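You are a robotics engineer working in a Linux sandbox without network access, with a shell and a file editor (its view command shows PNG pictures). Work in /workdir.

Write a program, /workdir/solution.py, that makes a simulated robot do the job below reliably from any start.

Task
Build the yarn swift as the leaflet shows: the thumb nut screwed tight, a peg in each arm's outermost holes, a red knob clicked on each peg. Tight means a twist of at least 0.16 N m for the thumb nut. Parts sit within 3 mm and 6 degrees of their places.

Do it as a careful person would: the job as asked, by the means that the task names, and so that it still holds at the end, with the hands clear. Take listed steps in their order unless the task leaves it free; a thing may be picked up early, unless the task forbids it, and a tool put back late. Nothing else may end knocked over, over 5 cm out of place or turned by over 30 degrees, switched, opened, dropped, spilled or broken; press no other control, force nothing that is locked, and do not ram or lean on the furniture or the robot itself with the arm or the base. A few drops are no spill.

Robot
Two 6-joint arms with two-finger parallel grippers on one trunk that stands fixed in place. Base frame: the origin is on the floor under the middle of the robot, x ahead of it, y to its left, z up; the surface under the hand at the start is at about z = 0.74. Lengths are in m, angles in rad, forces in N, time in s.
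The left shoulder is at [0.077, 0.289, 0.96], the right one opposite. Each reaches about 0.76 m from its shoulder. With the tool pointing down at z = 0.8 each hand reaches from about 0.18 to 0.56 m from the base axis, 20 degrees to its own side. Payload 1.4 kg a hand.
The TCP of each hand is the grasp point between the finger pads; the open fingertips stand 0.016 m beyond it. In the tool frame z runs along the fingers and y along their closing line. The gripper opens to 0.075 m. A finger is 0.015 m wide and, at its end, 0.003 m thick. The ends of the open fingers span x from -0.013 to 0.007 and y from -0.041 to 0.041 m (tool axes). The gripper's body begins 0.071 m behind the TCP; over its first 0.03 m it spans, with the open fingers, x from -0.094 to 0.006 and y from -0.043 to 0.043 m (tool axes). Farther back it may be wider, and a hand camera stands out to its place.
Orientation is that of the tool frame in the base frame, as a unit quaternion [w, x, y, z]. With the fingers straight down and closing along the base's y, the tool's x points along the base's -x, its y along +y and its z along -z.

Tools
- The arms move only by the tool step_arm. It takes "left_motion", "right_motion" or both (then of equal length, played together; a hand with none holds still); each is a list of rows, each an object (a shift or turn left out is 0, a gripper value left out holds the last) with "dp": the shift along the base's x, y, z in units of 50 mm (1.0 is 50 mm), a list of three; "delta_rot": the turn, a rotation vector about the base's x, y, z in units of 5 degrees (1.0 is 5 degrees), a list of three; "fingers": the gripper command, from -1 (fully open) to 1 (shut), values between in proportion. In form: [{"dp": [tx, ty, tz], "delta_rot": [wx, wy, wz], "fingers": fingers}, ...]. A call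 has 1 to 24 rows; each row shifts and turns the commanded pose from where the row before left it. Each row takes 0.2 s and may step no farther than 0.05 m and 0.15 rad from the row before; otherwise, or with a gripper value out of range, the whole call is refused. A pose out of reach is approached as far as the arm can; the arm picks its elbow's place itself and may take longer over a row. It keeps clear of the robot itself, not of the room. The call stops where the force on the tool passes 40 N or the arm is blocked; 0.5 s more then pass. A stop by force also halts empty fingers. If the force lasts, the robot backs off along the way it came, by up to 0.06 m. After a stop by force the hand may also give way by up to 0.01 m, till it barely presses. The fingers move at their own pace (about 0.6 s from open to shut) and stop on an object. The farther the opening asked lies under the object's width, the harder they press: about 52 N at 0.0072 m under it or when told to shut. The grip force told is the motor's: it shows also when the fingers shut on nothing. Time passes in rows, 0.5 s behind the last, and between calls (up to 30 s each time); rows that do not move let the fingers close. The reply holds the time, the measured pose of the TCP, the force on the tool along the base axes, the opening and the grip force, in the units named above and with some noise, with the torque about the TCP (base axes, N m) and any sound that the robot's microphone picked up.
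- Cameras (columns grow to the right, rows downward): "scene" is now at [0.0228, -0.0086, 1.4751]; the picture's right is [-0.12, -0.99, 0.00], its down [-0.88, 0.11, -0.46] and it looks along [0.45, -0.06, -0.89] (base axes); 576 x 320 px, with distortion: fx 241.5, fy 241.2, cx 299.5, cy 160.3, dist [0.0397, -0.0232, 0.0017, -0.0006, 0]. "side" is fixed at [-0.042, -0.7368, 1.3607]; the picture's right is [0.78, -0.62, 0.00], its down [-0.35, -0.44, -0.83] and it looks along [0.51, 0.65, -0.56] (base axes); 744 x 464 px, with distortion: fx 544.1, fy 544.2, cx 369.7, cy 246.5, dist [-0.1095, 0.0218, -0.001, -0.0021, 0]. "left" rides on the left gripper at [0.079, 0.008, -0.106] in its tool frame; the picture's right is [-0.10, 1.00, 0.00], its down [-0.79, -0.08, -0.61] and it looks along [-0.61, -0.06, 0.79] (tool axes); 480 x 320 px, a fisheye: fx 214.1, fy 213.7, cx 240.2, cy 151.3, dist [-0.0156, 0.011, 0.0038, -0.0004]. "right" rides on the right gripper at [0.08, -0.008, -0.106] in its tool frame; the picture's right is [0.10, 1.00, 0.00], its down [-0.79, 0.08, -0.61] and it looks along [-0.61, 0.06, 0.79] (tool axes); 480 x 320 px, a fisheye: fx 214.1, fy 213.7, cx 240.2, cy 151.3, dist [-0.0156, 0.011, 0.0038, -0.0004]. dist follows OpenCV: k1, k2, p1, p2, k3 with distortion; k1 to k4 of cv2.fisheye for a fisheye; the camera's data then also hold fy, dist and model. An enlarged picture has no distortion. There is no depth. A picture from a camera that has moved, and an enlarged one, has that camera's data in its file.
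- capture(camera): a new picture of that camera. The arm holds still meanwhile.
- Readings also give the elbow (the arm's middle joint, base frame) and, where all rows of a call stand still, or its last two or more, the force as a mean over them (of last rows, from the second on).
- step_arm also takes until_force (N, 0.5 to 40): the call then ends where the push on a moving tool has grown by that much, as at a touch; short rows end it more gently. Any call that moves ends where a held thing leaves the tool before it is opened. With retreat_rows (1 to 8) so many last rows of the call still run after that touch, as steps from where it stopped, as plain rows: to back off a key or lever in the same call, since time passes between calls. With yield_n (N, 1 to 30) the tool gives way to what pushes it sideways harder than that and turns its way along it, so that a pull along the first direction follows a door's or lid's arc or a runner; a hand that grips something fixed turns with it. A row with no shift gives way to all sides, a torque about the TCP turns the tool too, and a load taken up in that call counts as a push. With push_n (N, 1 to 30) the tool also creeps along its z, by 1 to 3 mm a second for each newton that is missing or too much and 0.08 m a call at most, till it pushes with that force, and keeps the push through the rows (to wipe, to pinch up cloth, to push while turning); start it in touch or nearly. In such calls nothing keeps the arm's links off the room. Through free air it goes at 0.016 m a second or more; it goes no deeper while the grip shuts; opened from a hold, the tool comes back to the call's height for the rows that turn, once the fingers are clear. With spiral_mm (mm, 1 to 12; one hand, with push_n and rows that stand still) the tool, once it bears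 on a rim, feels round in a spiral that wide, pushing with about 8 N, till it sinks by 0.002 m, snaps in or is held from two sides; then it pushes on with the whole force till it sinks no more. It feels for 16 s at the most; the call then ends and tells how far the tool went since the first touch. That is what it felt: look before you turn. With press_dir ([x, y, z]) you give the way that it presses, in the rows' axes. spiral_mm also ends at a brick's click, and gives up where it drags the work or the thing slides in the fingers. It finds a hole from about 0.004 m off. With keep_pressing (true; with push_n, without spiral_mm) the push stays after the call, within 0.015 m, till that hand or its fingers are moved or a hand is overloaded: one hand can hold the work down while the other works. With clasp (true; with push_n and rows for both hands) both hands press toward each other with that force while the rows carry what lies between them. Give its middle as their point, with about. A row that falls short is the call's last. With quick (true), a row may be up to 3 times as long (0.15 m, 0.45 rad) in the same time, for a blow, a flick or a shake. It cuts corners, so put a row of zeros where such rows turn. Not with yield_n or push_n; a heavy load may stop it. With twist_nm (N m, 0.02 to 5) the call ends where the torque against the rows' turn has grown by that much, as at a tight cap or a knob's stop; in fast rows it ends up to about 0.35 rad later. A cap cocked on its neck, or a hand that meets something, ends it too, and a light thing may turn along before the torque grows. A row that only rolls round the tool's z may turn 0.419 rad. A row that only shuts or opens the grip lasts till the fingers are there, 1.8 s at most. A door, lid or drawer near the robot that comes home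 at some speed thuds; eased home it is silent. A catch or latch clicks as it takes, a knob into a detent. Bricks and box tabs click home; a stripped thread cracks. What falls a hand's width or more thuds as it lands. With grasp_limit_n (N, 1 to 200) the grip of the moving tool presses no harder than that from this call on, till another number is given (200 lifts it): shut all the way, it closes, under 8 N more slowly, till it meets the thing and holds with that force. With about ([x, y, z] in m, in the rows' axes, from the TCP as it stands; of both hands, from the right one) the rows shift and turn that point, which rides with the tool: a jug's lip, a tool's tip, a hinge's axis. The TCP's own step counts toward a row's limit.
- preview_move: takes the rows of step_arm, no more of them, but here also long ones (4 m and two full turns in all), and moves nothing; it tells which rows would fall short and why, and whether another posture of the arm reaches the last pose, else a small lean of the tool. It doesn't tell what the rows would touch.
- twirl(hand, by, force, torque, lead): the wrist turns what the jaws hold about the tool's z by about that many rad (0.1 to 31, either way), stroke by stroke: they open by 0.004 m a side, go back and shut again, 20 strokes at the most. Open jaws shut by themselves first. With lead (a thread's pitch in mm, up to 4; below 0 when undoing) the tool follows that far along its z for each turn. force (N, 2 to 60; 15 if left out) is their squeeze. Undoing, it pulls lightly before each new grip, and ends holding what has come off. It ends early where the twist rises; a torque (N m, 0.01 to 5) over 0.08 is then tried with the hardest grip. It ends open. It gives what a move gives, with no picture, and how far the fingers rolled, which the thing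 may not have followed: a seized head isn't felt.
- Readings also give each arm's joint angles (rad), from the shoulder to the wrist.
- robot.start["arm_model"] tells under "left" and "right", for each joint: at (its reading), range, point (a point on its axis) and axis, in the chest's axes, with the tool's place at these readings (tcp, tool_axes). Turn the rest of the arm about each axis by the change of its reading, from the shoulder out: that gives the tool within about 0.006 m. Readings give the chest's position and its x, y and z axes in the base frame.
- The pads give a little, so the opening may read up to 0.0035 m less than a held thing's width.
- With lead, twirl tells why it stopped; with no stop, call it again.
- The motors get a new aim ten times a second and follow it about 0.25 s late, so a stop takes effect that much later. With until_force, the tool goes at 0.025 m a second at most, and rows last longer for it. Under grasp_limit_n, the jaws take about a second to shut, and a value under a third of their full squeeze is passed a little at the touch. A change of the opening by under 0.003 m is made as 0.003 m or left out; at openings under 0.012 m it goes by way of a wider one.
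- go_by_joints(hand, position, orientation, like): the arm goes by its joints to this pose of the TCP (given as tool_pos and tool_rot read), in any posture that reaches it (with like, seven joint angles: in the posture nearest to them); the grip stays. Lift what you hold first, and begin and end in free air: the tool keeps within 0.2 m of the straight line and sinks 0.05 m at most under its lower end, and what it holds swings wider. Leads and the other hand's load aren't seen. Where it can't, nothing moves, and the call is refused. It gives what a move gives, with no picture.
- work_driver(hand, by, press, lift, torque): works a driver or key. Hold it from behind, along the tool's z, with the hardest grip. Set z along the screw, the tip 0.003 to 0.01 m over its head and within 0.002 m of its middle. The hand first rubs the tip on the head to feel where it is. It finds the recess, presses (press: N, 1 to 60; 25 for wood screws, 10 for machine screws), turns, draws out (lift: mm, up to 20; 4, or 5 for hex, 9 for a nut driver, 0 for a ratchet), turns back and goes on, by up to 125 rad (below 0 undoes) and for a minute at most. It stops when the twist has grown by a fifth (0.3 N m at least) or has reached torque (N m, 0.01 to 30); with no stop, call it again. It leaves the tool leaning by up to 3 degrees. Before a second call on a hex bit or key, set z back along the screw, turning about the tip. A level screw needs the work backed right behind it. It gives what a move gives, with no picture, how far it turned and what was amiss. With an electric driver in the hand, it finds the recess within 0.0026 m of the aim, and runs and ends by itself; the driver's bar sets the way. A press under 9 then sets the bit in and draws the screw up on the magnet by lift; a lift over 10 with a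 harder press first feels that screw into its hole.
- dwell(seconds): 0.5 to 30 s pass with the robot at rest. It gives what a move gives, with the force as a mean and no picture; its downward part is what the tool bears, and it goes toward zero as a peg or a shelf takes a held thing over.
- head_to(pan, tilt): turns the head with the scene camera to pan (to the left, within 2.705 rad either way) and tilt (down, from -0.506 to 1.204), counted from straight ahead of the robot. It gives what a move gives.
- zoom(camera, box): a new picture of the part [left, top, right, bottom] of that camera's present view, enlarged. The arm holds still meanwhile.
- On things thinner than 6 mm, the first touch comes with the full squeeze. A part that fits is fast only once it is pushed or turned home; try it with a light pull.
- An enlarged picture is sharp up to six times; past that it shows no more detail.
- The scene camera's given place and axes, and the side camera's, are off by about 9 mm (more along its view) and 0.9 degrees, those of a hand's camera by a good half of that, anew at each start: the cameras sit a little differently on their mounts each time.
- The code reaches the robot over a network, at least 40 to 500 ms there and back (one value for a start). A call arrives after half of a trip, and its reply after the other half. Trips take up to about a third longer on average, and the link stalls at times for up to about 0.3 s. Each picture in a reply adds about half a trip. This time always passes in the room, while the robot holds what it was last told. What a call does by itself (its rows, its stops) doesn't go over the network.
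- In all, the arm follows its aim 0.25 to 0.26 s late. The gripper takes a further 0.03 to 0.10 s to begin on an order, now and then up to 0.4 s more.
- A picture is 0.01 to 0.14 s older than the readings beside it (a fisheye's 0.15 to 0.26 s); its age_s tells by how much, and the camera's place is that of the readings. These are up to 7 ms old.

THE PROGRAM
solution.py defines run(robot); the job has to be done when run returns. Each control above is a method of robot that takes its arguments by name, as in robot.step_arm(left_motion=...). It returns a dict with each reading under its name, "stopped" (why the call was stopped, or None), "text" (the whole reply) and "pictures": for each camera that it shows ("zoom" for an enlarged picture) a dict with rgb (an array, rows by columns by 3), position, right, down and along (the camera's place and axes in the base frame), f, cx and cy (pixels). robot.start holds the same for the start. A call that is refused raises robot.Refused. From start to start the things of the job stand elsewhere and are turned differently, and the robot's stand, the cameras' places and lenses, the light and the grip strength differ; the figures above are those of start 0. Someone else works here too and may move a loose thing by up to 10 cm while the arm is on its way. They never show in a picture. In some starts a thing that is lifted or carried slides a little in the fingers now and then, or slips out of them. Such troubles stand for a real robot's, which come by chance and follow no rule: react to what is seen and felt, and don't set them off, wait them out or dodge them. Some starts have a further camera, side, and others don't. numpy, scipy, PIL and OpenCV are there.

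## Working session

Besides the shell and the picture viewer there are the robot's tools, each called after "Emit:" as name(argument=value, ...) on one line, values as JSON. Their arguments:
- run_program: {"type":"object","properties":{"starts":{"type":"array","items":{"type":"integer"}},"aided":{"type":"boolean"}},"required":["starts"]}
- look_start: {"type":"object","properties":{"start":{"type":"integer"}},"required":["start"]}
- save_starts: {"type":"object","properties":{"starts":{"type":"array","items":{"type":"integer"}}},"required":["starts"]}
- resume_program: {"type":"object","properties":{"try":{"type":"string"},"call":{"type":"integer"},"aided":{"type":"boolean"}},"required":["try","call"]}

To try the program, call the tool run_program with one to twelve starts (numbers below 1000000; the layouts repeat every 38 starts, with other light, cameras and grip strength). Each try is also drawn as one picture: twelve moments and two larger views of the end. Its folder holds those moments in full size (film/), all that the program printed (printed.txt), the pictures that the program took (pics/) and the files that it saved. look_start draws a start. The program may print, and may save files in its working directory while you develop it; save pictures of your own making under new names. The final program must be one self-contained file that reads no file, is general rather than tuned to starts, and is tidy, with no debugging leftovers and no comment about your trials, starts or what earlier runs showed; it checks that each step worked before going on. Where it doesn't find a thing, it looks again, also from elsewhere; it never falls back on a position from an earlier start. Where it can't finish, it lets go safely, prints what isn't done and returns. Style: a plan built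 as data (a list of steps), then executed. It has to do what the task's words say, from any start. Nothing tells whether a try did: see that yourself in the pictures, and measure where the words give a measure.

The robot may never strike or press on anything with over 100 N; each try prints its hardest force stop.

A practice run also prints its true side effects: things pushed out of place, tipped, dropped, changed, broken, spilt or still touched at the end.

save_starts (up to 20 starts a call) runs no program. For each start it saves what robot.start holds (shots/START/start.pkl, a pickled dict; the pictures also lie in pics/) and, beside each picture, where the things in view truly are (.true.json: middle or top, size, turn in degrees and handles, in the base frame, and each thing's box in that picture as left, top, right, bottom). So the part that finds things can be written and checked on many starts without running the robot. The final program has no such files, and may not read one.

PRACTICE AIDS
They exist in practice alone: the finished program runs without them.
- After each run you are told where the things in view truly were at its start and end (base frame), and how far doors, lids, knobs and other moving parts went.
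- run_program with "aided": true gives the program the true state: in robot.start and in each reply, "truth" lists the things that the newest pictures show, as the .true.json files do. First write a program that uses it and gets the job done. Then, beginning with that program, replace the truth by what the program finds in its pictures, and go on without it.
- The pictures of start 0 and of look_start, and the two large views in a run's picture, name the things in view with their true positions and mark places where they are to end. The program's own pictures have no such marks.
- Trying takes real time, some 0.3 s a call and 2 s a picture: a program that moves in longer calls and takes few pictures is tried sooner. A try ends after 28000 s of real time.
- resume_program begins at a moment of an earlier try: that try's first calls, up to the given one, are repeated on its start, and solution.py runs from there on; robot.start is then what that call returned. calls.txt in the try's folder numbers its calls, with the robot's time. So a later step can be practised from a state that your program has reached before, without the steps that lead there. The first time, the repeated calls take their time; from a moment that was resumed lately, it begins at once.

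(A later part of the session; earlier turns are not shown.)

```bash
cd /workdir && cat src/h_skills.py
```

```text
# --------------------------------------------------------------------------- handling the parts

# kind: what it goes on, its height there, and how far over that it meets bolt, hole or pin
FITS = {"cross foot": ("foot", 0.0, 0.081), "spacer": ("foot", 0.018, 0.072),
        "washer": ("foot", 0.052, 0.038), "lower arm": ("foot", 0.058, 0.032),
        "upper arm": ("lower arm", 0.0, 0.023), "nut": ("foot", 0.0845, 0.0055),
        "peg": ("arms", 0.003, 0.015), "knob": ("peg", 0.082, 0.007)}
LAPPED = ("cross foot", "upper arm")                      # these drop into their base's notch
LEANS = (0, 12, -12, 22, -22)                             # a part set down so askew still falls upright
NUT_HOME, THREAD = 0.076, 0.00125
ROCK = 6 * DEG                                            # how far the arms give way to a push


class Fitter(Hands):
    """Taking, setting down, turning and fitting."""

    def swift(self):
        """The parts of the swift that can move against each other or the board."""
        return self.all("foot") + self.built("lower arm") + self.built("upper arm")

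    def take(self, plan):
        """Picks a part up; gives False, with the hand over it, if it lies otherwise than planned."""
        arm, part, width = plan.arm, plan.part, GRIPS[plan.part.kind][0]
        part.T, offset = plan.stance, inv(plan.stance) @ plan.at
        self.park(but=arm)
        self.travel(arm, shifted(plan.at, Z * HOVER), width + GAPE)
        self.inspect(arm, part)
        change = untwist(inv(plan.stance) @ part.T)
        if np.linalg.norm(change[:3]) > 0.008 or np.linalg.norm(change[3:]) > 6 * DEG:
            return False
        at = part.T @ offset
        arm.move(shifted(at, Z * 0.002), pace=0.015)
        if arm.trim(at, PADS, np.diag([2 * MM, 2 * MM, 1.5 * MM] + [1.5 * DEG] * 3), 5) > 3:
            raise Setback(f"the {arm.hand} hand does not get round the {part.kind}")
        arm.grip(0)
        if not -0.0045 < arm.opening - width < 0.002:
            raise Setback(f"the fingers have not closed on the {part.kind}")
        T = inv(arm.T) @ part.T
        axis = T[:3, 1] if part.kind in BARS else T[:3, 2]
        T = turned(T, swing(axis, Y * axis if part.kind in BARS else axis - Y * axis), PADS)
        self.forget(part)
        part.T = part.home = shifted(T, -Y * T[1, 3])
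        part.carried, arm.load = True, part
        arm.move(shifted(arm.T, Z * 0.035), pace=0.012)
        return True

    def let_go(self, arm, rise):
        part, arm.load = arm.load, None
        part.T, part.carried, part.home = arm.T @ part.T, False, None
        self.bodies.append(part)
        arm.grip(arm.opening + 0.013)
        arm.move(shifted(arm.T, Z * rise), pace=0.02)
        return part

    def set_down(self, arm, seats):
        """Stands the part in a hand on one of some places on the board."""
        part = arm.load
        leans = (0,) if part.kind in BARS else LEANS
        plan = self.choose_put(arm, seats, 0.01, leans) if seats else Plan(np.inf)
        if plan.cost == np.inf:
            raise Setback(f"there is no place to set the {part.kind} down")
        self.travel(arm, shifted(plan.put, Z * 0.03) @ inv(part.T))
        self.look(arm, apply(arm.T, part.middle), [part])
        arm.move(shifted(plan.put, -Z * 0.003) @ inv(part.T), pace=0.01, free=False)
        self.let_go(arm, HOVER)
        part.T = flat(*part.middle[:2], TOP, yaw_of(part.T))
        self.inspect(arm, part)

    def put_aside(self, arm):
        self.set_down(arm, self.free_spots(arm.load, arm.T[:3, 3]))

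    def relocate(self, part):
        """Stands a part that is awkward to take upright on a free spot."""
        spots, leans = self.free_spots(part, part.p), (0,) if part.kind in BARS else LEANS
        plan = self.choose(part, spots, 0.01, leans)
        if plan.cost < np.inf:
            if self.take(plan):
                self.set_down(plan.arm, spots)
            return
        for rotor, angle in itertools.product(self.built("lower arm"), (45, 22, -22, 90)):
            with supposing(rotor, rotor.T @ flat(0, 0, 0, angle * DEG)):
                plan = self.choose(part, spots, 0.01, leans)
            if plan.cost < np.inf:
                self.turn_arms(angle * DEG)
                return self.relocate(part)
        raise Setback(f"no hand can take the {part.kind}")

    def pushes(self, angle):
        """Ways to turn the arms with the side of the shut fingers: costs, hands and tool poses."""
        rotor, sign = self.one("lower arm"), np.sign(angle)
        corners = np.vstack([solid.samples for solid in gripper(0).solids])
        spokes = yaw_of(rotor.T) + np.arange(0, 4, 1 if self.built("upper arm") else 2) * np.pi / 2
        for arm in self.arms:
            ways, costs = [], []
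            for skew, pitch in itertools.product(range(-90, 91, 30), (0, 12, 24)):
                R = turn(Z * (arm.chain.bearing(rotor.p) + skew * DEG)) @ turn(-Y * pitch * DEG) @ DOWN
                points = corners @ R.T
                tips = points[points[:, 2] < points[:, 2].min() + 0.016]
                for spoke, radius in itertools.product(spokes, (0.075, 0.11)):
                    ways.append([])
                    costs.append(0.002 * pitch ** 2 + 0.5 * (radius < 0.1))
                    for step in np.r_[-sign * 0.014 / radius, np.linspace(0, angle, 5)]:
                        out = heading(spoke + step)
                        ahead = sign * np.cross(Z, out)
                        ways[-1].append(pose(rotor.p + radius * out - (0.015 + (tips @ ahead).max()) * ahead
                                             + Z * (0.002 - tips[:, 2].min()), R))
            ways = np.array(ways)
            lifted = nudged(ways[:, [0, -1]], np.r_[Z * 0.04, 0, 0, 0])
            costs = costs + 3 * strain(arm, np.concatenate([ways, lifted], 1)).mean(1)
            yield from ((cost, arm, way) for cost, way in zip(costs, ways) if cost < np.inf)

    def push_arms(self, angle):
        """Turns the arms in one push; gives False if no hand can."""
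        rotor, rooms, solids = self.one("lower arm"), [], hand_solids(0)
        for step in np.r_[0, np.linspace(0, angle, 5)]:
            with supposing(rotor, rotor.T @ flat(0, 0, 0, step)):
                rooms.append(self.room(*self.swift()[1:]))
        for _, arm, way in sorted(self.pushes(angle), key=lambda push: push[0]):
            if arm.load is None and all(room.gap(solids, shifted(T, Z * rise), 0.012) > 0.01
                                        for room, T in zip(rooms, way) for rise in (0, 0.04)):
                break
        else:
            return False
        self.park(but=arm)
        self.travel(arm, shifted(way[0], Z * 0.04), 0)
        before = flat(*rotor.p, yaw_of(rotor.T))
        self.look(arm, free=self.swift())
        if abs(wrap(yaw_of(rotor.T) - yaw_of(before))) < 4 * DEG:
            way = nudged(way, np.r_[rotor.p - before[:3, 3], 0, 0, 0])
            arm.move(way[0], pace=0.015)
            arm.follow(np.vstack([arm.line(*way[1:], pace=0.008)]), free=False)
            arm.move(shifted(arm.T, unit(way[-2, :3, 3] - way[-1, :3, 3]) * 0.003 + Z * 0.04), pace=0.02)
            rotor.place(flat(*rotor.p, yaw_of(before) + angle))
            self.look(arm, free=self.swift())
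        return True

    def turn_arms(self, angle, within=7 * DEG):
        """Turns the arms about the bolt by an angle."""
        rotor, foot = self.one("lower arm"), self.one("foot")
        left, most = angle, 100 * DEG
        goal = yaw_of(rotor.T) - yaw_of(foot.T) + angle
        for _ in range(10):
            if abs(left) < within:
                return
            if not self.push_arms(left / np.ceil(abs(left) / most)):
                most /= 2
            left = wrap(goal - yaw_of(rotor.T) + yaw_of(foot.T))
        raise Setback("the arms do not turn as they should")

    def line_up(self, arm, base, seat, entry):
        """Brings the part in a hand over its seat, so that the shoulder alone lowers it in."""
        part, free = arm.load, [arm.load] + list(dict.fromkeys(self.swift() + base.chain))
        for attempt in range(5):
            self.look(arm, apply(base.T @ seat, Z * entry), free, wide=attempt == 0)
            if base.support < 0.2 and base.seen > 30:
                raise Setback(f"the {base.kind} is not where it was")
            q = arm.solve(shifted(base.T @ seat, Z * entry) @ inv(part.T), arm.q)[0][0]
            motion = arm.forward(q)[1][0][:, 1]
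            motion, rate = motion / motion[2], np.eye(6)[1] / motion[2]
            slack = np.diag([0.6 * MM, 0.6 * MM, 0, DEG, DEG, (1.5 if part.kind in LAPPED else 6) * DEG])
            slack[2], before = 0.002 * motion, arm.q
            left = arm.trim(arm.forward(q + 0.0055 * rate)[0][0], part.p, slack)
            if attempt and left < 1.6 and np.abs(arm.q - before).max() < 0.012:
                break
        return rate

    def insert(self, arm, base, seat):
        """Fits the part in a hand to its seat and lets go of it."""
        part, entry = arm.load, FITS[arm.load.kind][2]
        plan = self.choose_put(arm, [(0, base.T @ seat)], entry)
        if plan.cost == np.inf:
            raise Setback(f"the {arm.hand} hand does not reach the {part.kind}'s place")
        seat = inv(base.T) @ plan.put

        def tool(height):
            return shifted(base.T @ seat, Z * height) @ inv(part.T)

        def height():
            return (arm.T @ part.T - base.T @ seat)[2, 3]

        finish = {"peg": self.press_peg, "knob": self.press_knob}.get(part.kind, self.slide_down)
        self.travel(arm, tool(entry + 0.02))
        for _ in range(4):
            rate = self.line_up(arm, base, seat, entry)
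            arm.follow([arm.q - rate * (height() - entry + 0.007) * t for t in (1 / 3, 2 / 3, 1)], free=False)
            if finish(arm, tool, height):
                break
            print(f"the {part.kind} did not go in; once more")
            arm.move(tool(max(height(), 0) + 0.005), tool(entry + 0.012), pace=0.012, free=False)
        else:
            raise Setback(f"the {part.kind} does not go in")
        self.let_go(arm, 0.045 if part.kind in ("peg", "knob") else max(entry + 0.012, 0.03))
        part.mount(base, spun_like(seat, inv(base.T) @ part.T) if part.kind == "lower arm" else seat)
        free = dict.fromkeys(self.swift() + [body for body in part.chain if body.kind in PLAY])
        self.look(arm, part.middle, list(free), wide=True)
        if part.support < 0.2 and part.seen > 10:
            self.forget(part)
            raise Setback(f"the {part.kind} is not seen in its place")

    def slide_down(self, arm, tool, height):
        """Lowers a part that has met the bolt's end down the bolt."""
        part, entry = arm.load, FITS[arm.load.kind][2]
        if height() > entry - 0.0025:
            arm.follow([arm.q], free=False, push=7)
            if height() > entry - 0.002:
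                return False
        for level in (0.014, -0.004) if part.kind in LAPPED else (-0.004,):
            for aim in np.linspace(height(), level, int(abs(height() - level) / 0.02) + 2)[1:]:
                arm.move(tool(aim), pace=0.008, free=False)
                if height() > max(aim, 0) + 0.011:
                    return False
            if level > 0:
                self.look(arm, apply(arm.T, part.p), [part] + self.swift())
                arm.trim(tool(level), part.p, np.diag([2 * MM, 2 * MM, 3 * MM, 2 * DEG, 2 * DEG, 0.8 * DEG]), 4)
        if height() > 0.002:
            arm.follow([arm.q], free=False, push=7)
            arm.follow([arm.q], free=False)
        return height() < 0.0045

    def rocked(self, T, tilt):
        """A tool pose at an arm's end, when the arms have given way by a tilt."""
        hub = self.one("lower arm").p
        return turned(T, np.cross(Z, unit((T[:3, 3] - hub) * [1, 1, 0])) * tilt, hub)

    def press_peg(self, arm, tool, height):
        """Pushes a peg home; one that has missed its hole stands too high at the arms' stop."""
        path = arm.line(tool(0.002), self.rocked(tool(0), ROCK - DEG), pace=0.006)
        arm.follow(path, free=False)
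        if height() > -0.011:
            arm.follow(path[-1:], free=False, push=5)
        if height() > -0.008:
            return False
        arm.follow(path[-1:], free=False, push=9)
        arm.move(self.rocked(tool(0), DEG), pace=0.008, free=False)
        return True

    def press_knob(self, arm, tool, height):
        """Presses a knob on, harder and harder, till it is heard to snap."""
        arm.heard = ""
        path = arm.line(self.rocked(tool(0), ROCK), pace=0.006)
        arm.follow(path, free=False)
        for push in (12, 18, 23, 28):
            arm.follow(path[-1:], free=False, push=push)
            if "snap" in arm.heard or "click" in arm.heard:
                arm.follow(path[-1:], free=False)
                arm.move(self.rocked(tool(0), DEG), pace=0.008, free=False)
                return True
        return False

    def stroke(self, nut):
        """The hand, grasp and yaws of the longest clockwise turn that can be given the nut."""
        best = (-np.inf,)
        for arm, pitch in itertools.product(self.arms, range(0, 25, 6)):
            yaws, way = arm.chain.bearing(nut.p) + np.arange(135, -136, -7.5) * DEG, grasp("nut", pitch * DEG)
            poses = np.array([[flat(*nut.p[:2], TOP + z, yaw) @ way for z in (NUT_HOME, 0.105)] for yaw in yaws])
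            runs = itertools.groupby(zip(np.isfinite(strain(arm, poses)).all(1), yaws), key=lambda r: r[0])
            for run in ([yaw for _, yaw in group] for ok, group in runs if ok):
                best = max(best, (len(run) - 0.4 * pitch, arm, way, np.array(run)), key=lambda b: b[0])
        if len(best) == 1 or len(best[3]) < 6:
            raise Setback("no hand can turn the nut")
        return best[1:]

    def screw(self, nut):
        """Screws the nut down, pressing on it, till the feet turn with it."""
        foot, free = nut.base, self.swift() + [nut]
        arm, way, yaws = self.stroke(nut)

        def tool(yaw, rise=0.002):
            return flat(*(nut.p + Z * rise), yaw) @ way

        self.park(but=arm)
        self.travel(arm, tool(yaws[0], 0.025), 0.055)
        self.look(arm, nut.middle, free, wide=True)
        arm.move(tool(yaws[0]), pace=0.012)
        self.look(arm, nut.middle, free)
        total = 0.0
        while total < 11 * 2 * np.pi:
            arm.trim(tool(yaws[0]), PADS, np.diag([1.5 * MM] * 3 + [1.5 * DEG] * 2 + [8 * DEG]), 3)
            arm.grip(0)
            if abs(arm.opening - GRIPS["nut"][0]) > 0.003:
                raise Setback("the fingers have not closed on the nut")
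            low, before = nut.seat[2, 3] < NUT_HOME + 2 * THREAD, yaw_of(foot.T)
            path, end = arm.solve([tool(yaw) for yaw in yaws])[0], 0
            for piece in np.array_split(np.arange(len(yaws)), int(np.ceil(len(yaws) / (6 if low else 16)))):
                arm.follow(path[piece], free=False, push=17 if low else 9)
                end = piece[-1]
                if arm.twist > (0.3 if low else 0.25):
                    break
            twist, angle = arm.twist, yaws[0] - yaws[end]
            arm.follow([arm.q], free=False)
            foot.place(shifted(foot.T, (arm.T @ inv(way) - nut.T)[:3, 3] * [1, 1, 0]))
            arm.grip(0.055)
            total += angle
            nut.mount(foot, flat(0, 0, max(NUT_HOME, nut.seat[2, 3] - THREAD * angle / (2 * np.pi))))
            arm.follow(arm.solve([tool(yaw, 0.004) for yaw in yaws[end::-1]])[0])
            self.look(arm, nut.middle, free, wide=twist > 0.2)
            if low and twist > 0.25 and (wrap(before - yaw_of(foot.T), np.pi / 2) > 8 * DEG or twist > 0.36):
                arm.move(tool(yaws[0], 0.025), pace=0.015)
                return
        raise Setback("the nut does not come tight")
```

```bash
cd /workdir && cat src/i_plan.py; cat kit.py; cat t7.py; cat mk.py; cat dev.py
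```

```text
# --------------------------------------------------------------------------- the job

class Builder(Fitter):
    """The steps of the plan. Each one returns at once if its result stands already."""

    def __init__(self, robot):
        super().__init__(robot)
        self.sited = self.tight = False
        self.target = None

    def loose(self, kind):
        return [body for body in self.all(kind) if body.base is None]

    def seats(self, kind):
        """The empty seats for a kind of part, each as its base and its pose on that."""
        on, z, _ = FITS[kind]
        if kind == "peg":
            seats = [(bar, flat(side * HOLES[-1] * MM, 0, z)) for bar in self.swift()[1:] for side in (1, -1)]
        elif kind == "knob":
            seats = [(peg, flat(0, 0, z)) for peg in self.built("peg")]
        else:
            seats = [(self.one(on), flat(0, 0, z, np.pi / 2 * (kind in LAPPED)))]
        return [(base, seat) for base, seat in seats if not any(
            rider.kind == kind and np.linalg.norm((rider.home - seat)[:2, 3]) < 0.01 for rider in base.riders)]

    def plan_for(self, part, seats, costs=None):
        costs = np.zeros(len(seats)) if costs is None else costs
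        return self.choose(part, [(cost, base.T @ seat) for cost, (base, seat) in zip(costs, seats)],
                           FITS[part.kind][2])

    def plan_lower_arm(self, part):
        """The lower arm may point any way: one that also suits the upper arm is chosen."""
        (foot, seat), = self.seats(part.kind)
        seats, costs = [(foot, seat @ flat(0, 0, 0, yaw)) for yaw in np.arange(0, 180, 15) * DEG], []
        for _, seat in seats:
            with supposing(part, foot.T @ seat):
                plans = [self.plan_for(upper, self.seats(upper.kind)) for upper in self.loose("upper arm")]
            costs.append(min([20.0] + [plan.cost for plan in plans]))
        return self.plan_for(part, seats, costs), seats

    def plan(self, kind):
        """The turn of the arms, the plan and the seats that best bring an upright part home."""
        parts = [part for part in self.loose(kind) if tilt_of(part.T) < 3 * DEG]
        if kind == "lower arm" and parts:
            return (0, *self.plan_lower_arm(parts[0]))
        seats, best = self.seats(kind), (np.inf, 0, Plan(np.inf))
        angles = {"upper arm": (30, -30, 60, -60, 90), "peg": (90, -90, 180), "knob": (90, -90, 180)}
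        rotor = (self.built("lower arm") or self.all("foot"))[0]
        for angle in np.array((0, *angles.get(kind, ()))) * DEG:
            extra = (2 + abs(angle) / 2) * (angle != 0)
            if best[0] > extra + 4:
                with supposing(rotor, rotor.T @ flat(0, 0, 0, angle)):
                    for plan in (self.plan_for(part, seats) for part in parts):
                        best = min(best, (plan.cost + extra, angle, plan), key=lambda b: b[0])
        return (*best[1:], seats)

    def fetch(self, kind):
        """Gets a part into a hand, held so that it can go to its seat; gives that hand."""
        for arm in self.arms:
            if arm.load is not None and arm.load.kind == kind and self.target:
                return arm
            if arm.load is not None:
                self.put_aside(arm)
        self.target = None
        for _ in range(8):
            if not self.loose(kind):
                self.survey()
                if not self.loose(kind):
                    raise Setback(f"no {kind} is to be seen")
            askew = [part for part in self.loose(kind) if tilt_of(part.T) > 3 * DEG]
            if askew:
                self.relocate(askew[0])
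                continue
            if kind in ("peg", "knob"):
                self.align_arms(np.pi / 2, 8 * DEG)
            angle, plan, seats = self.plan(kind)
            if plan.cost == np.inf:
                self.relocate(self.loose(kind)[0])
            elif angle:
                self.turn_arms(angle)
            elif self.take(plan):
                self.target = seats[plan.seat]
                return plan.arm
        raise Setback(f"the {kind} cannot be taken")

    def find_parts(self):
        if not self.bodies:
            self.robot.head_to(pan=-0.05, tilt=1.0)
        if not self.bodies or not self.all("foot") or not all(arm.calibrated for arm in self.arms):
            self.survey()
        if not self.all("foot") or not all(arm.calibrated for arm in self.arms):
            raise Setback("the pictures do not show enough to begin")

    def sites(self, foot, cross):
        """Poses near the foot's own where the swift has room and the hands reach it, with costs."""
        clutter, tall = self.clutter(foot, cross), self.clutter(foot, above=0.05)
        spokes = np.linspace(-0.125, 0.125, 11)[:, None, None] * [X, Y]
        hubs = []
        for shift in itertools.product(np.arange(-0.042, 0.043, 0.014), repeat=2):
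            hub, far = foot.p + (*shift, 0), np.hypot(*shift)
            near, farther = sorted(arm.chain.distance(hub) for arm in self.arms)
            if far < 0.043:
                hubs.append((50 * max(0, near - 0.41) + 10 * max(0, farther - 0.5) + 8 * far
                             + 300 * max(0, 0.205 - tall(hub)) + 15 * max(0, 0.13 - clutter(hub)), hub))
        hubs = sorted(hubs, key=lambda h: h[0])
        for cost, hub in hubs[:3] + [h for h in hubs[3:] if np.allclose(h[1], foot.p)]:
            for angle in np.arange(-45, 91, 15) * DEG:
                T = flat(*hub, yaw_of(foot.T) + angle)
                if clutter(apply(T, spokes)).min() > 0.03:
                    yield cost + 0.3 * abs(angle) + 1.0 * (not np.allclose(T, foot.T, atol=1e-3)), T

    def site_foot(self):
        """Shifts and turns the foot a little, if the hands reach it much better that way."""
        for arm in self.arms:
            if arm.load is not None and arm.load.kind == "foot":
                self.set_down(arm, self.target or self.free_spots(arm.load, arm.T[:3, 3]))
                self.sited = True
        while not self.sited:
            foot, cross, sites = self.one("foot"), self.one("cross foot"), []
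            for cost, T in self.sites(foot, cross):
                with supposing(foot, T):
                    sites.append((cost + min(30, self.plan_for(cross, self.seats(cross.kind)).cost), T))
            plan = self.choose(foot, sites, 0.01)
            best = min(sites, key=lambda site: site[0], default=(0, foot.T))[1]
            if plan.cost == np.inf or np.allclose(best, foot.T, atol=1e-3):
                self.sited = True
            elif self.take(plan):
                self.target = sites[plan.seat:plan.seat + 1]
                self.set_down(plan.arm, self.target)
                self.sited = True

    def build(self, kind, count=1):
        if len(self.built(kind)) < count:
            arm = self.fetch(kind)
            try:
                self.insert(arm, *self.target)
            finally:
                self.target = None

    def tighten(self):
        if not self.tight:
            self.screw(self.built("nut")[0])
            self.tight = True

    def align_arms(self, period=np.pi, within=3 * DEG):
        """Turns the lower arm into line with the foot, or with either foot."""
        self.turn_arms(wrap(yaw_of(self.one("foot").T) - yaw_of(self.one("lower arm").T), period), within)

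    def review(self):
        """Takes the hands away and looks whether every part is still in its place."""
        self.park()
        sight = self.overview()
        self.adjust(sight, self.around(), self.swift() + self.built("peg"))
        gone = [part for part in self.built("peg") + self.built("knob") if part.seen > 8 and part.support < 0.15]
        for part in gone:
            self.forget(part)
        if gone:
            raise Setback(f"a {gone[0].kind} is not in its place")

    def recover(self):
        """Takes all push off the hands, frees empty ones and lifts them clear."""
        for arm in self.arms:
            if arm.T[2, 3] < TOP + 0.2:
                with contextlib.suppress(Setback, self.robot.Refused):
                    arm.follow([arm.q], free=False)
                    if arm.load is None:
                        arm.grip(arm.opening + 0.014)
                    lowest = min(apply(arm.T, s.corners)[:, 2].min() for s in hand_solids(0, arm.load))
                    arm.move(shifted(arm.T, Z * np.clip(TOP + 0.1 - lowest, 0.02, 0.09)), pace=0.015)

    def give_up(self):
        """Sets down what the hands hold and takes them away."""
        for arm in self.arms:
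            with contextlib.suppress(Setback, self.robot.Refused):
                if arm.load is not None:
                    self.put_aside(arm)
        with contextlib.suppress(Setback, self.robot.Refused):
            self.park()


PLAN = [
    ("find the parts", Builder.find_parts),
    ("set the foot within reach", Builder.site_foot),
    ("lap the cross foot over the foot", Builder.build, "cross foot"),
    ("put the spacer on the bolt", Builder.build, "spacer"),
    ("put the washer on the bolt", Builder.build, "washer"),
    ("put the arm with its notch up on the bolt", Builder.build, "lower arm"),
    ("lap the other arm over it", Builder.build, "upper arm"),
    ("put the thumb nut on the bolt", Builder.build, "nut"),
    ("screw the thumb nut tight", Builder.tighten),
    *[(f"push peg {n} into an outermost hole", Builder.build, "peg", n) for n in (1, 2, 3, 4)],
    *[(f"click knob {n} onto a peg", Builder.build, "knob", n) for n in (1, 2, 3, 4)],
    ("turn the arms into line with the feet", Builder.align_arms),
    ("take the hands away and check the swift", Builder.review),
]
TRIES = 6


def run(robot):
    """Works through the plan; after a setback it goes through it again from the top."""
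    builder, setbacks, index = Builder(robot), Counter(), 0
    while index < len(PLAN):
        name, action, *arguments = PLAN[index]
        try:
            action(builder, *arguments)
            index += 1
        except (Setback, robot.Refused) as trouble:
            print(f"{name}: {trouble}")
            setbacks[name] += 1
            builder.recover()
            if setbacks[name] == TRIES:
                builder.give_up()
                print("Not done:", "; ".join(step[0] for step in PLAN[index:]))
                return
            index = 0
    print("The yarn swift is built.")
import pickle,time
np.set_printoptions(precision=2, suppress=True, linewidth=200)
class Rec:
    def __init__(s,robot): s.r=robot; s.start=robot.start; s.Refused=robot.Refused; s.log=[]
    def __getattr__(s,n):
        if n.startswith('__') or n=='r': raise AttributeError(n)
        def f(**k):
            r=getattr(s.r,n)(**k); s.log.append((n,k,r)); return r
        return f
    def save(s): pickle.dump((s.start,s.log),open('log.pkl','wb'))
def down(p,yaw=0,pitch=0): return pose(p,turn(Z*yaw*DEG)@turn(-Y*pitch*DEG)@np.diag([-1.,1,-1]))
def err(goal,T): return pose_errors(goal[None],T[None])[0]*np.r_[[1000]*3,[57.3]*3]
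def truth_bodies(truth):
    out=[]; seen=set()
    w=[t for t in truth if t['name']=='thrust washer'][0]['centre']; o=np.array([w[0]+.01,w[1]-.19,.749])
    for t in truth:
        if 'yaw' not in t or (t['name'],tuple(t['centre'])) in seen: continue
        seen.add((t['name'],tuple(t['centre'])))
        c=np.array(t['centre']); n=t['name']; yaw=t['yaw']*DEG
        k={'cross foot':'cross foot','swift spacer':'spacer','thrust washer':'washer','thumb nut':'nut','swift peg':'peg','peg knob':'knob'}.get(n)
        if n=='swift arm': k='upper arm' if t['tilt']>90 else 'lower arm'
        if not k: continue
        R=turn(Z*yaw)
        if 5<t['tilt']<170:
            d=c-o; out_=np.array([-1.,0,0]) if d[0]<-140 else np.array([1.,0,0]) if d[0]>160 else np.array([0,np.sign(d[1]),0])
            out_=np.array([-1.,0,0]) if d[0]<-.14 else np.array([1.,0,0]) if d[0]>.16 else out_
            if t['tilt']>80: out_=heading(yaw)
            R=turn(np.cross(Z,out_)*t['tilt']*DEG)@turn(Z*np.arctan2(out_[1],out_[0]))
        out.append(Body(k,pose(c-R[:,2]*t['size'][2]/2,R),spread([3,3,.5],[.3,.3,3])))
    return [Body('board',flat(*o)),Body('foot',flat(*o,-45*DEG),spread([3,3,.5],[.3,.3,3]))]+out
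def overlay(s,bodies,k=0,scale=2,reach=3,crop=None,step=4):
    v=s.views[k]; im=cv2.resize(v.rgb.astype(np.uint8),None,fx=scale,fy=scale,interpolation=cv2.INTER_CUBIC)
    o=Outline(v,s.place(bodies),None,step)
    if len(o.P):
        off,ok=o.measure(v,reach)
        for uv,d,f in zip(o.uv,off,ok):
            u,w=((uv+0.5)*scale-0.5).round().astype(int)
            im[max(w-(scale>1),0):w+1,max(u-(scale>1),0):u+1]=(0,0,255) if f and abs(d)<1.3 else (255,0,255)
    if crop: im=im[crop[1]*scale:crop[3]*scale,crop[0]*scale:crop[2]*scale]
    return im
def fmt(T): d=untwist(T); return '%s mm %s deg'%(np.round(d[:3]*1000,1),np.round(d[3:]/DEG,2))
from PIL import Image
NPIC=[0]
def show(sight,bodies,tag=''):
    ims=[overlay(sight,bodies,k,1,step=4) for k in range(len(sight.views))]
    H=max(i.shape[0] for i in ims); im=np.hstack([np.pad(i,((0,H-i.shape[0]),(0,0),(0,0))) for i in ims])
    NPIC[0]+=1; Image.fromarray(im).save('o%02d_%s.png'%(NPIC[0],tag))
def tr(r,name): return [(np.round(np.array(t['centre'])*1000),t['yaw'],t['tilt']) for t in r.get('truth',[]) if t['name']==name]
import io
class _P(pickle.Pickler):
    def persistent_id(s,o):
        if isinstance(o,Rec): return 'ROBOT'
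        if isinstance(o,type) and globals().get(o.__name__) is o and o.__module__ not in ('builtins',) and not o.__module__.startswith(('numpy','scipy')): return o.__name__
def checkpoint(b,tag):
    n=BASE[0]+len(b.robot.log); f=open('state_%d.pkl'%n,'wb')
    for a in b.arms.values(): a.reply={k:v for k,v in a.reply.items() if k not in('pictures',)}
    _P(f).dump(b); print('== checkpoint',tag,'call',n)
BASE=[0]
def restore(r,run,n):
    import glob
    class U(pickle.Unpickler):
        def persistent_load(s,i): return r if i=='ROBOT' else globals()[i]
    BASE[0]=n; return U(open(glob.glob('/workdir/runs/%03d_*/state_%d.pkl'%(run,n))[0],'rb')).load()
VERBOSE=[1]
_look=Bench.look
def _look2(b,arm,close=None,free=(),*a,**k):
    old=[x.T.copy() for x in free]; T0=arm.T; s=_look(b,arm,close,free,*a,**k); show(s,b.around(arm),'c%d'%(BASE[0]+len(b.robot.log)))
    if VERBOSE[0]: print(' o%d'%NPIC[0],'hand',np.round(err(arm.T,T0),1),*['| %s %s %.2f/%d'%(x.kind,np.round(untwist(inv(o)@x.T)*np.r_[[1000]*3,[57.3]*3],1),x.support,x.seen) for x,o in zip(free,old)])
    return s
Bench.look=_look2
def sounds(reply): return [l for l in reply['text'].split('\n') if not any(l.startswith(p) for p in('time_s','left_','right_','chest','head pan','left joints allow','right joints allow','truth'))]
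def scene_truth(b):
    r=b.robot
    for a in b.arms.values(): a.follow(a.sweep(a.solve(down(PARK[a.hand],np.degrees(a.chain.bearing(PARK[a.hand]))))[0][0]))
    r.head_to(pan=-0.05,tilt=1.0); x=r.capture(camera='scene'); b.bodies=truth_bodies(x['truth'])
    for k in b.bodies: k.cov=ON_TOP
exec(open('dev.py').read())
import sys
class Fake:
    def __init__(s,S): s.start=pickle.load(open(f'shots/{S}/start.pkl','rb'))
def desc(p):
    if p.cost==np.inf: return 'NONE'
    G=inv(p.stance)@p.at; z=G[:3,2]; arm=p.arm
    return 'c%.1f %s pitch %d along %d roll %d'%(p.cost,arm.hand[0],round(np.degrees(np.arctan2(z[0],-z[2]))),apply(G,PADS)[0]*1000,np.degrees(np.arcsin(G[2,1])))
if __name__=='__main__':
  for S in map(int,sys.argv[1:]):
    t0=time.time(); b=Builder(Fake(S)); b.bodies=truth_bodies(all_truth(S)); foot=b.one('foot'); print(S,foot.p,b.missing()); out=[]
    def take(plan):
        out.append('%s[%s]'%(plan.part.kind,desc(plan))); b.last=plan; return True
    def set_down(arm,seats):
        p=b.last; old=p.part.T; p.part.T=flat(*seats[0 if len(seats)==1 else p.seat][1][:3,3],yaw_of(p.put)); out.append('-> %s %d'%(np.round((p.part.p-old[:3,3])[:2]*1000),wrap(yaw_of(p.part.T)-yaw_of(old),np.pi)/DEG))
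    def turn_arms(angle,within=7*DEG):
        r=b.one('lower arm')
        if abs(angle)>within: out.append('TURN %d'%(angle/DEG)); r.place(r.T@flat(0,0,0,angle))
    def insert(arm,base,seat): b.last.part.mount(base,seat); out.append('yaw %d'%(yaw_of(base.T@seat)/DEG)) if b.last.part.kind in BARS else 0
    def screw(nut):
        arm,way,yaws=b.stroke(nut); out.append('stroke %s %d pitch %d'%(arm.hand[0],np.ptp(yaws)/DEG,np.degrees(np.arctan2(way[0,2],-way[2,2])))); foot.place(foot.T@flat(0,0,0,-30*DEG))
    b.take,b.set_down,b.turn_arms,b.insert,b.screw=take,set_down,turn_arms,insert,screw; b.survey=lambda:0
    for name,action,*a in PLAN[1:-1]:
        try: action(b,*a)
        except Setback as e: out.append('FAIL %s'%e)
    print('  ',' '.join(out),'%.0fs'%(time.time()-t0))
"""python3 mk.py [exp.py] -> solution.py = src/* (+ devkit + experiment)"""
import sys,glob
s=''.join(open(f).read() for f in sorted(glob.glob('/workdir/src/[a-z]_*.py')))
if len(sys.argv)>1: s+='\n\n'+open('/workdir/kit.py').read()+'\n\n'+open(sys.argv[1]).read().replace("exec(open('/workdir/x_common.py').read())",open('/workdir/x_common.py').read())
open('/workdir/solution.py','w').write(s)
compile(s,'solution.py','exec')
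import glob,pickle,time,json
for _f in sorted(glob.glob('/workdir/src/[a-z]_*.py')): exec(compile(open(_f).read(),_f,'exec'))
from mont import mont
from ld import load
np.set_printoptions(precision=2, suppress=True, linewidth=200)
def q2T(d,h):
    q=d[h+'_tool_rot']; return pose(d[h+'_tool_pos'],Rotation.from_quat([*q[1:],q[0]]).as_matrix())
exec(open('/workdir/kit.py').read())
def all_truth(s):
    th={}
    for f in glob.glob(f'shots/{s}/pics/*.true.json'):
        for t in json.load(open(f))['things']:
            if 'centre' in t: th[(t['name'],tuple(t['centre']))]=t
    return list(th.values())
```

```bash
cd /workdir; cat last.sh; cat mont.py; cat ld.py; ls runs
```

```text
#!/bin/bash
cd /workdir; date; d=$(ls -d runs/*|tail -1); cut -c1-${1:-250} $d/printed.txt | tail -n ${2:-200}
import sys,numpy as np
from PIL import Image
def mont(files,cols,out='tmp/m.png',scale=1):
    ims=[Image.open(f).convert('RGB') if isinstance(f,str) else Image.fromarray(f) for f in files]
    if scale!=1: ims=[i.resize((int(i.width*scale),int(i.height*scale)),Image.LANCZOS) for i in ims]
    w=max(i.width for i in ims);h=max(i.height for i in ims)
    M=Image.new('RGB',(w*cols,h*((len(ims)+cols-1)//cols)))
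    for k,i in enumerate(ims): M.paste(i,(k%cols*w,k//cols*h))
    M.save(out)
if __name__=='__main__':
    d=sys.argv[1]; import glob
    mont([glob.glob(f'{d}/pics/{int(n):03d}_*.png')[0] for n in sys.argv[4:]],int(sys.argv[2]),scale=float(sys.argv[3]))
import pickle,glob,numpy as np
def load(n):
    st,l=pickle.load(open(glob.glob(f'runs/{n:03d}*/log.pkl')[0],'rb'))
    out=[];last=dict(st)
    for name,k,r in l:
        last={**last,**r}
        for c,p in r.get('pictures',{}).items(): out.append((k.get('camera'),c,p,dict(last)))
    return st,out
002_start0
003_start0
004_start7
005_start7
006_start7
007_start7
008_start7
009_start7
010_start7
011_start7
012_start7
013_start15
014_start15
015_start18
016_start15
017_start15
018_start15
019_start15
020_start15
021_start15
022_start15
023_start15
024_start15
025_start15
026_start0
026_start19
026_start3
026_start6
026_start7
026_start8
027_start19
```

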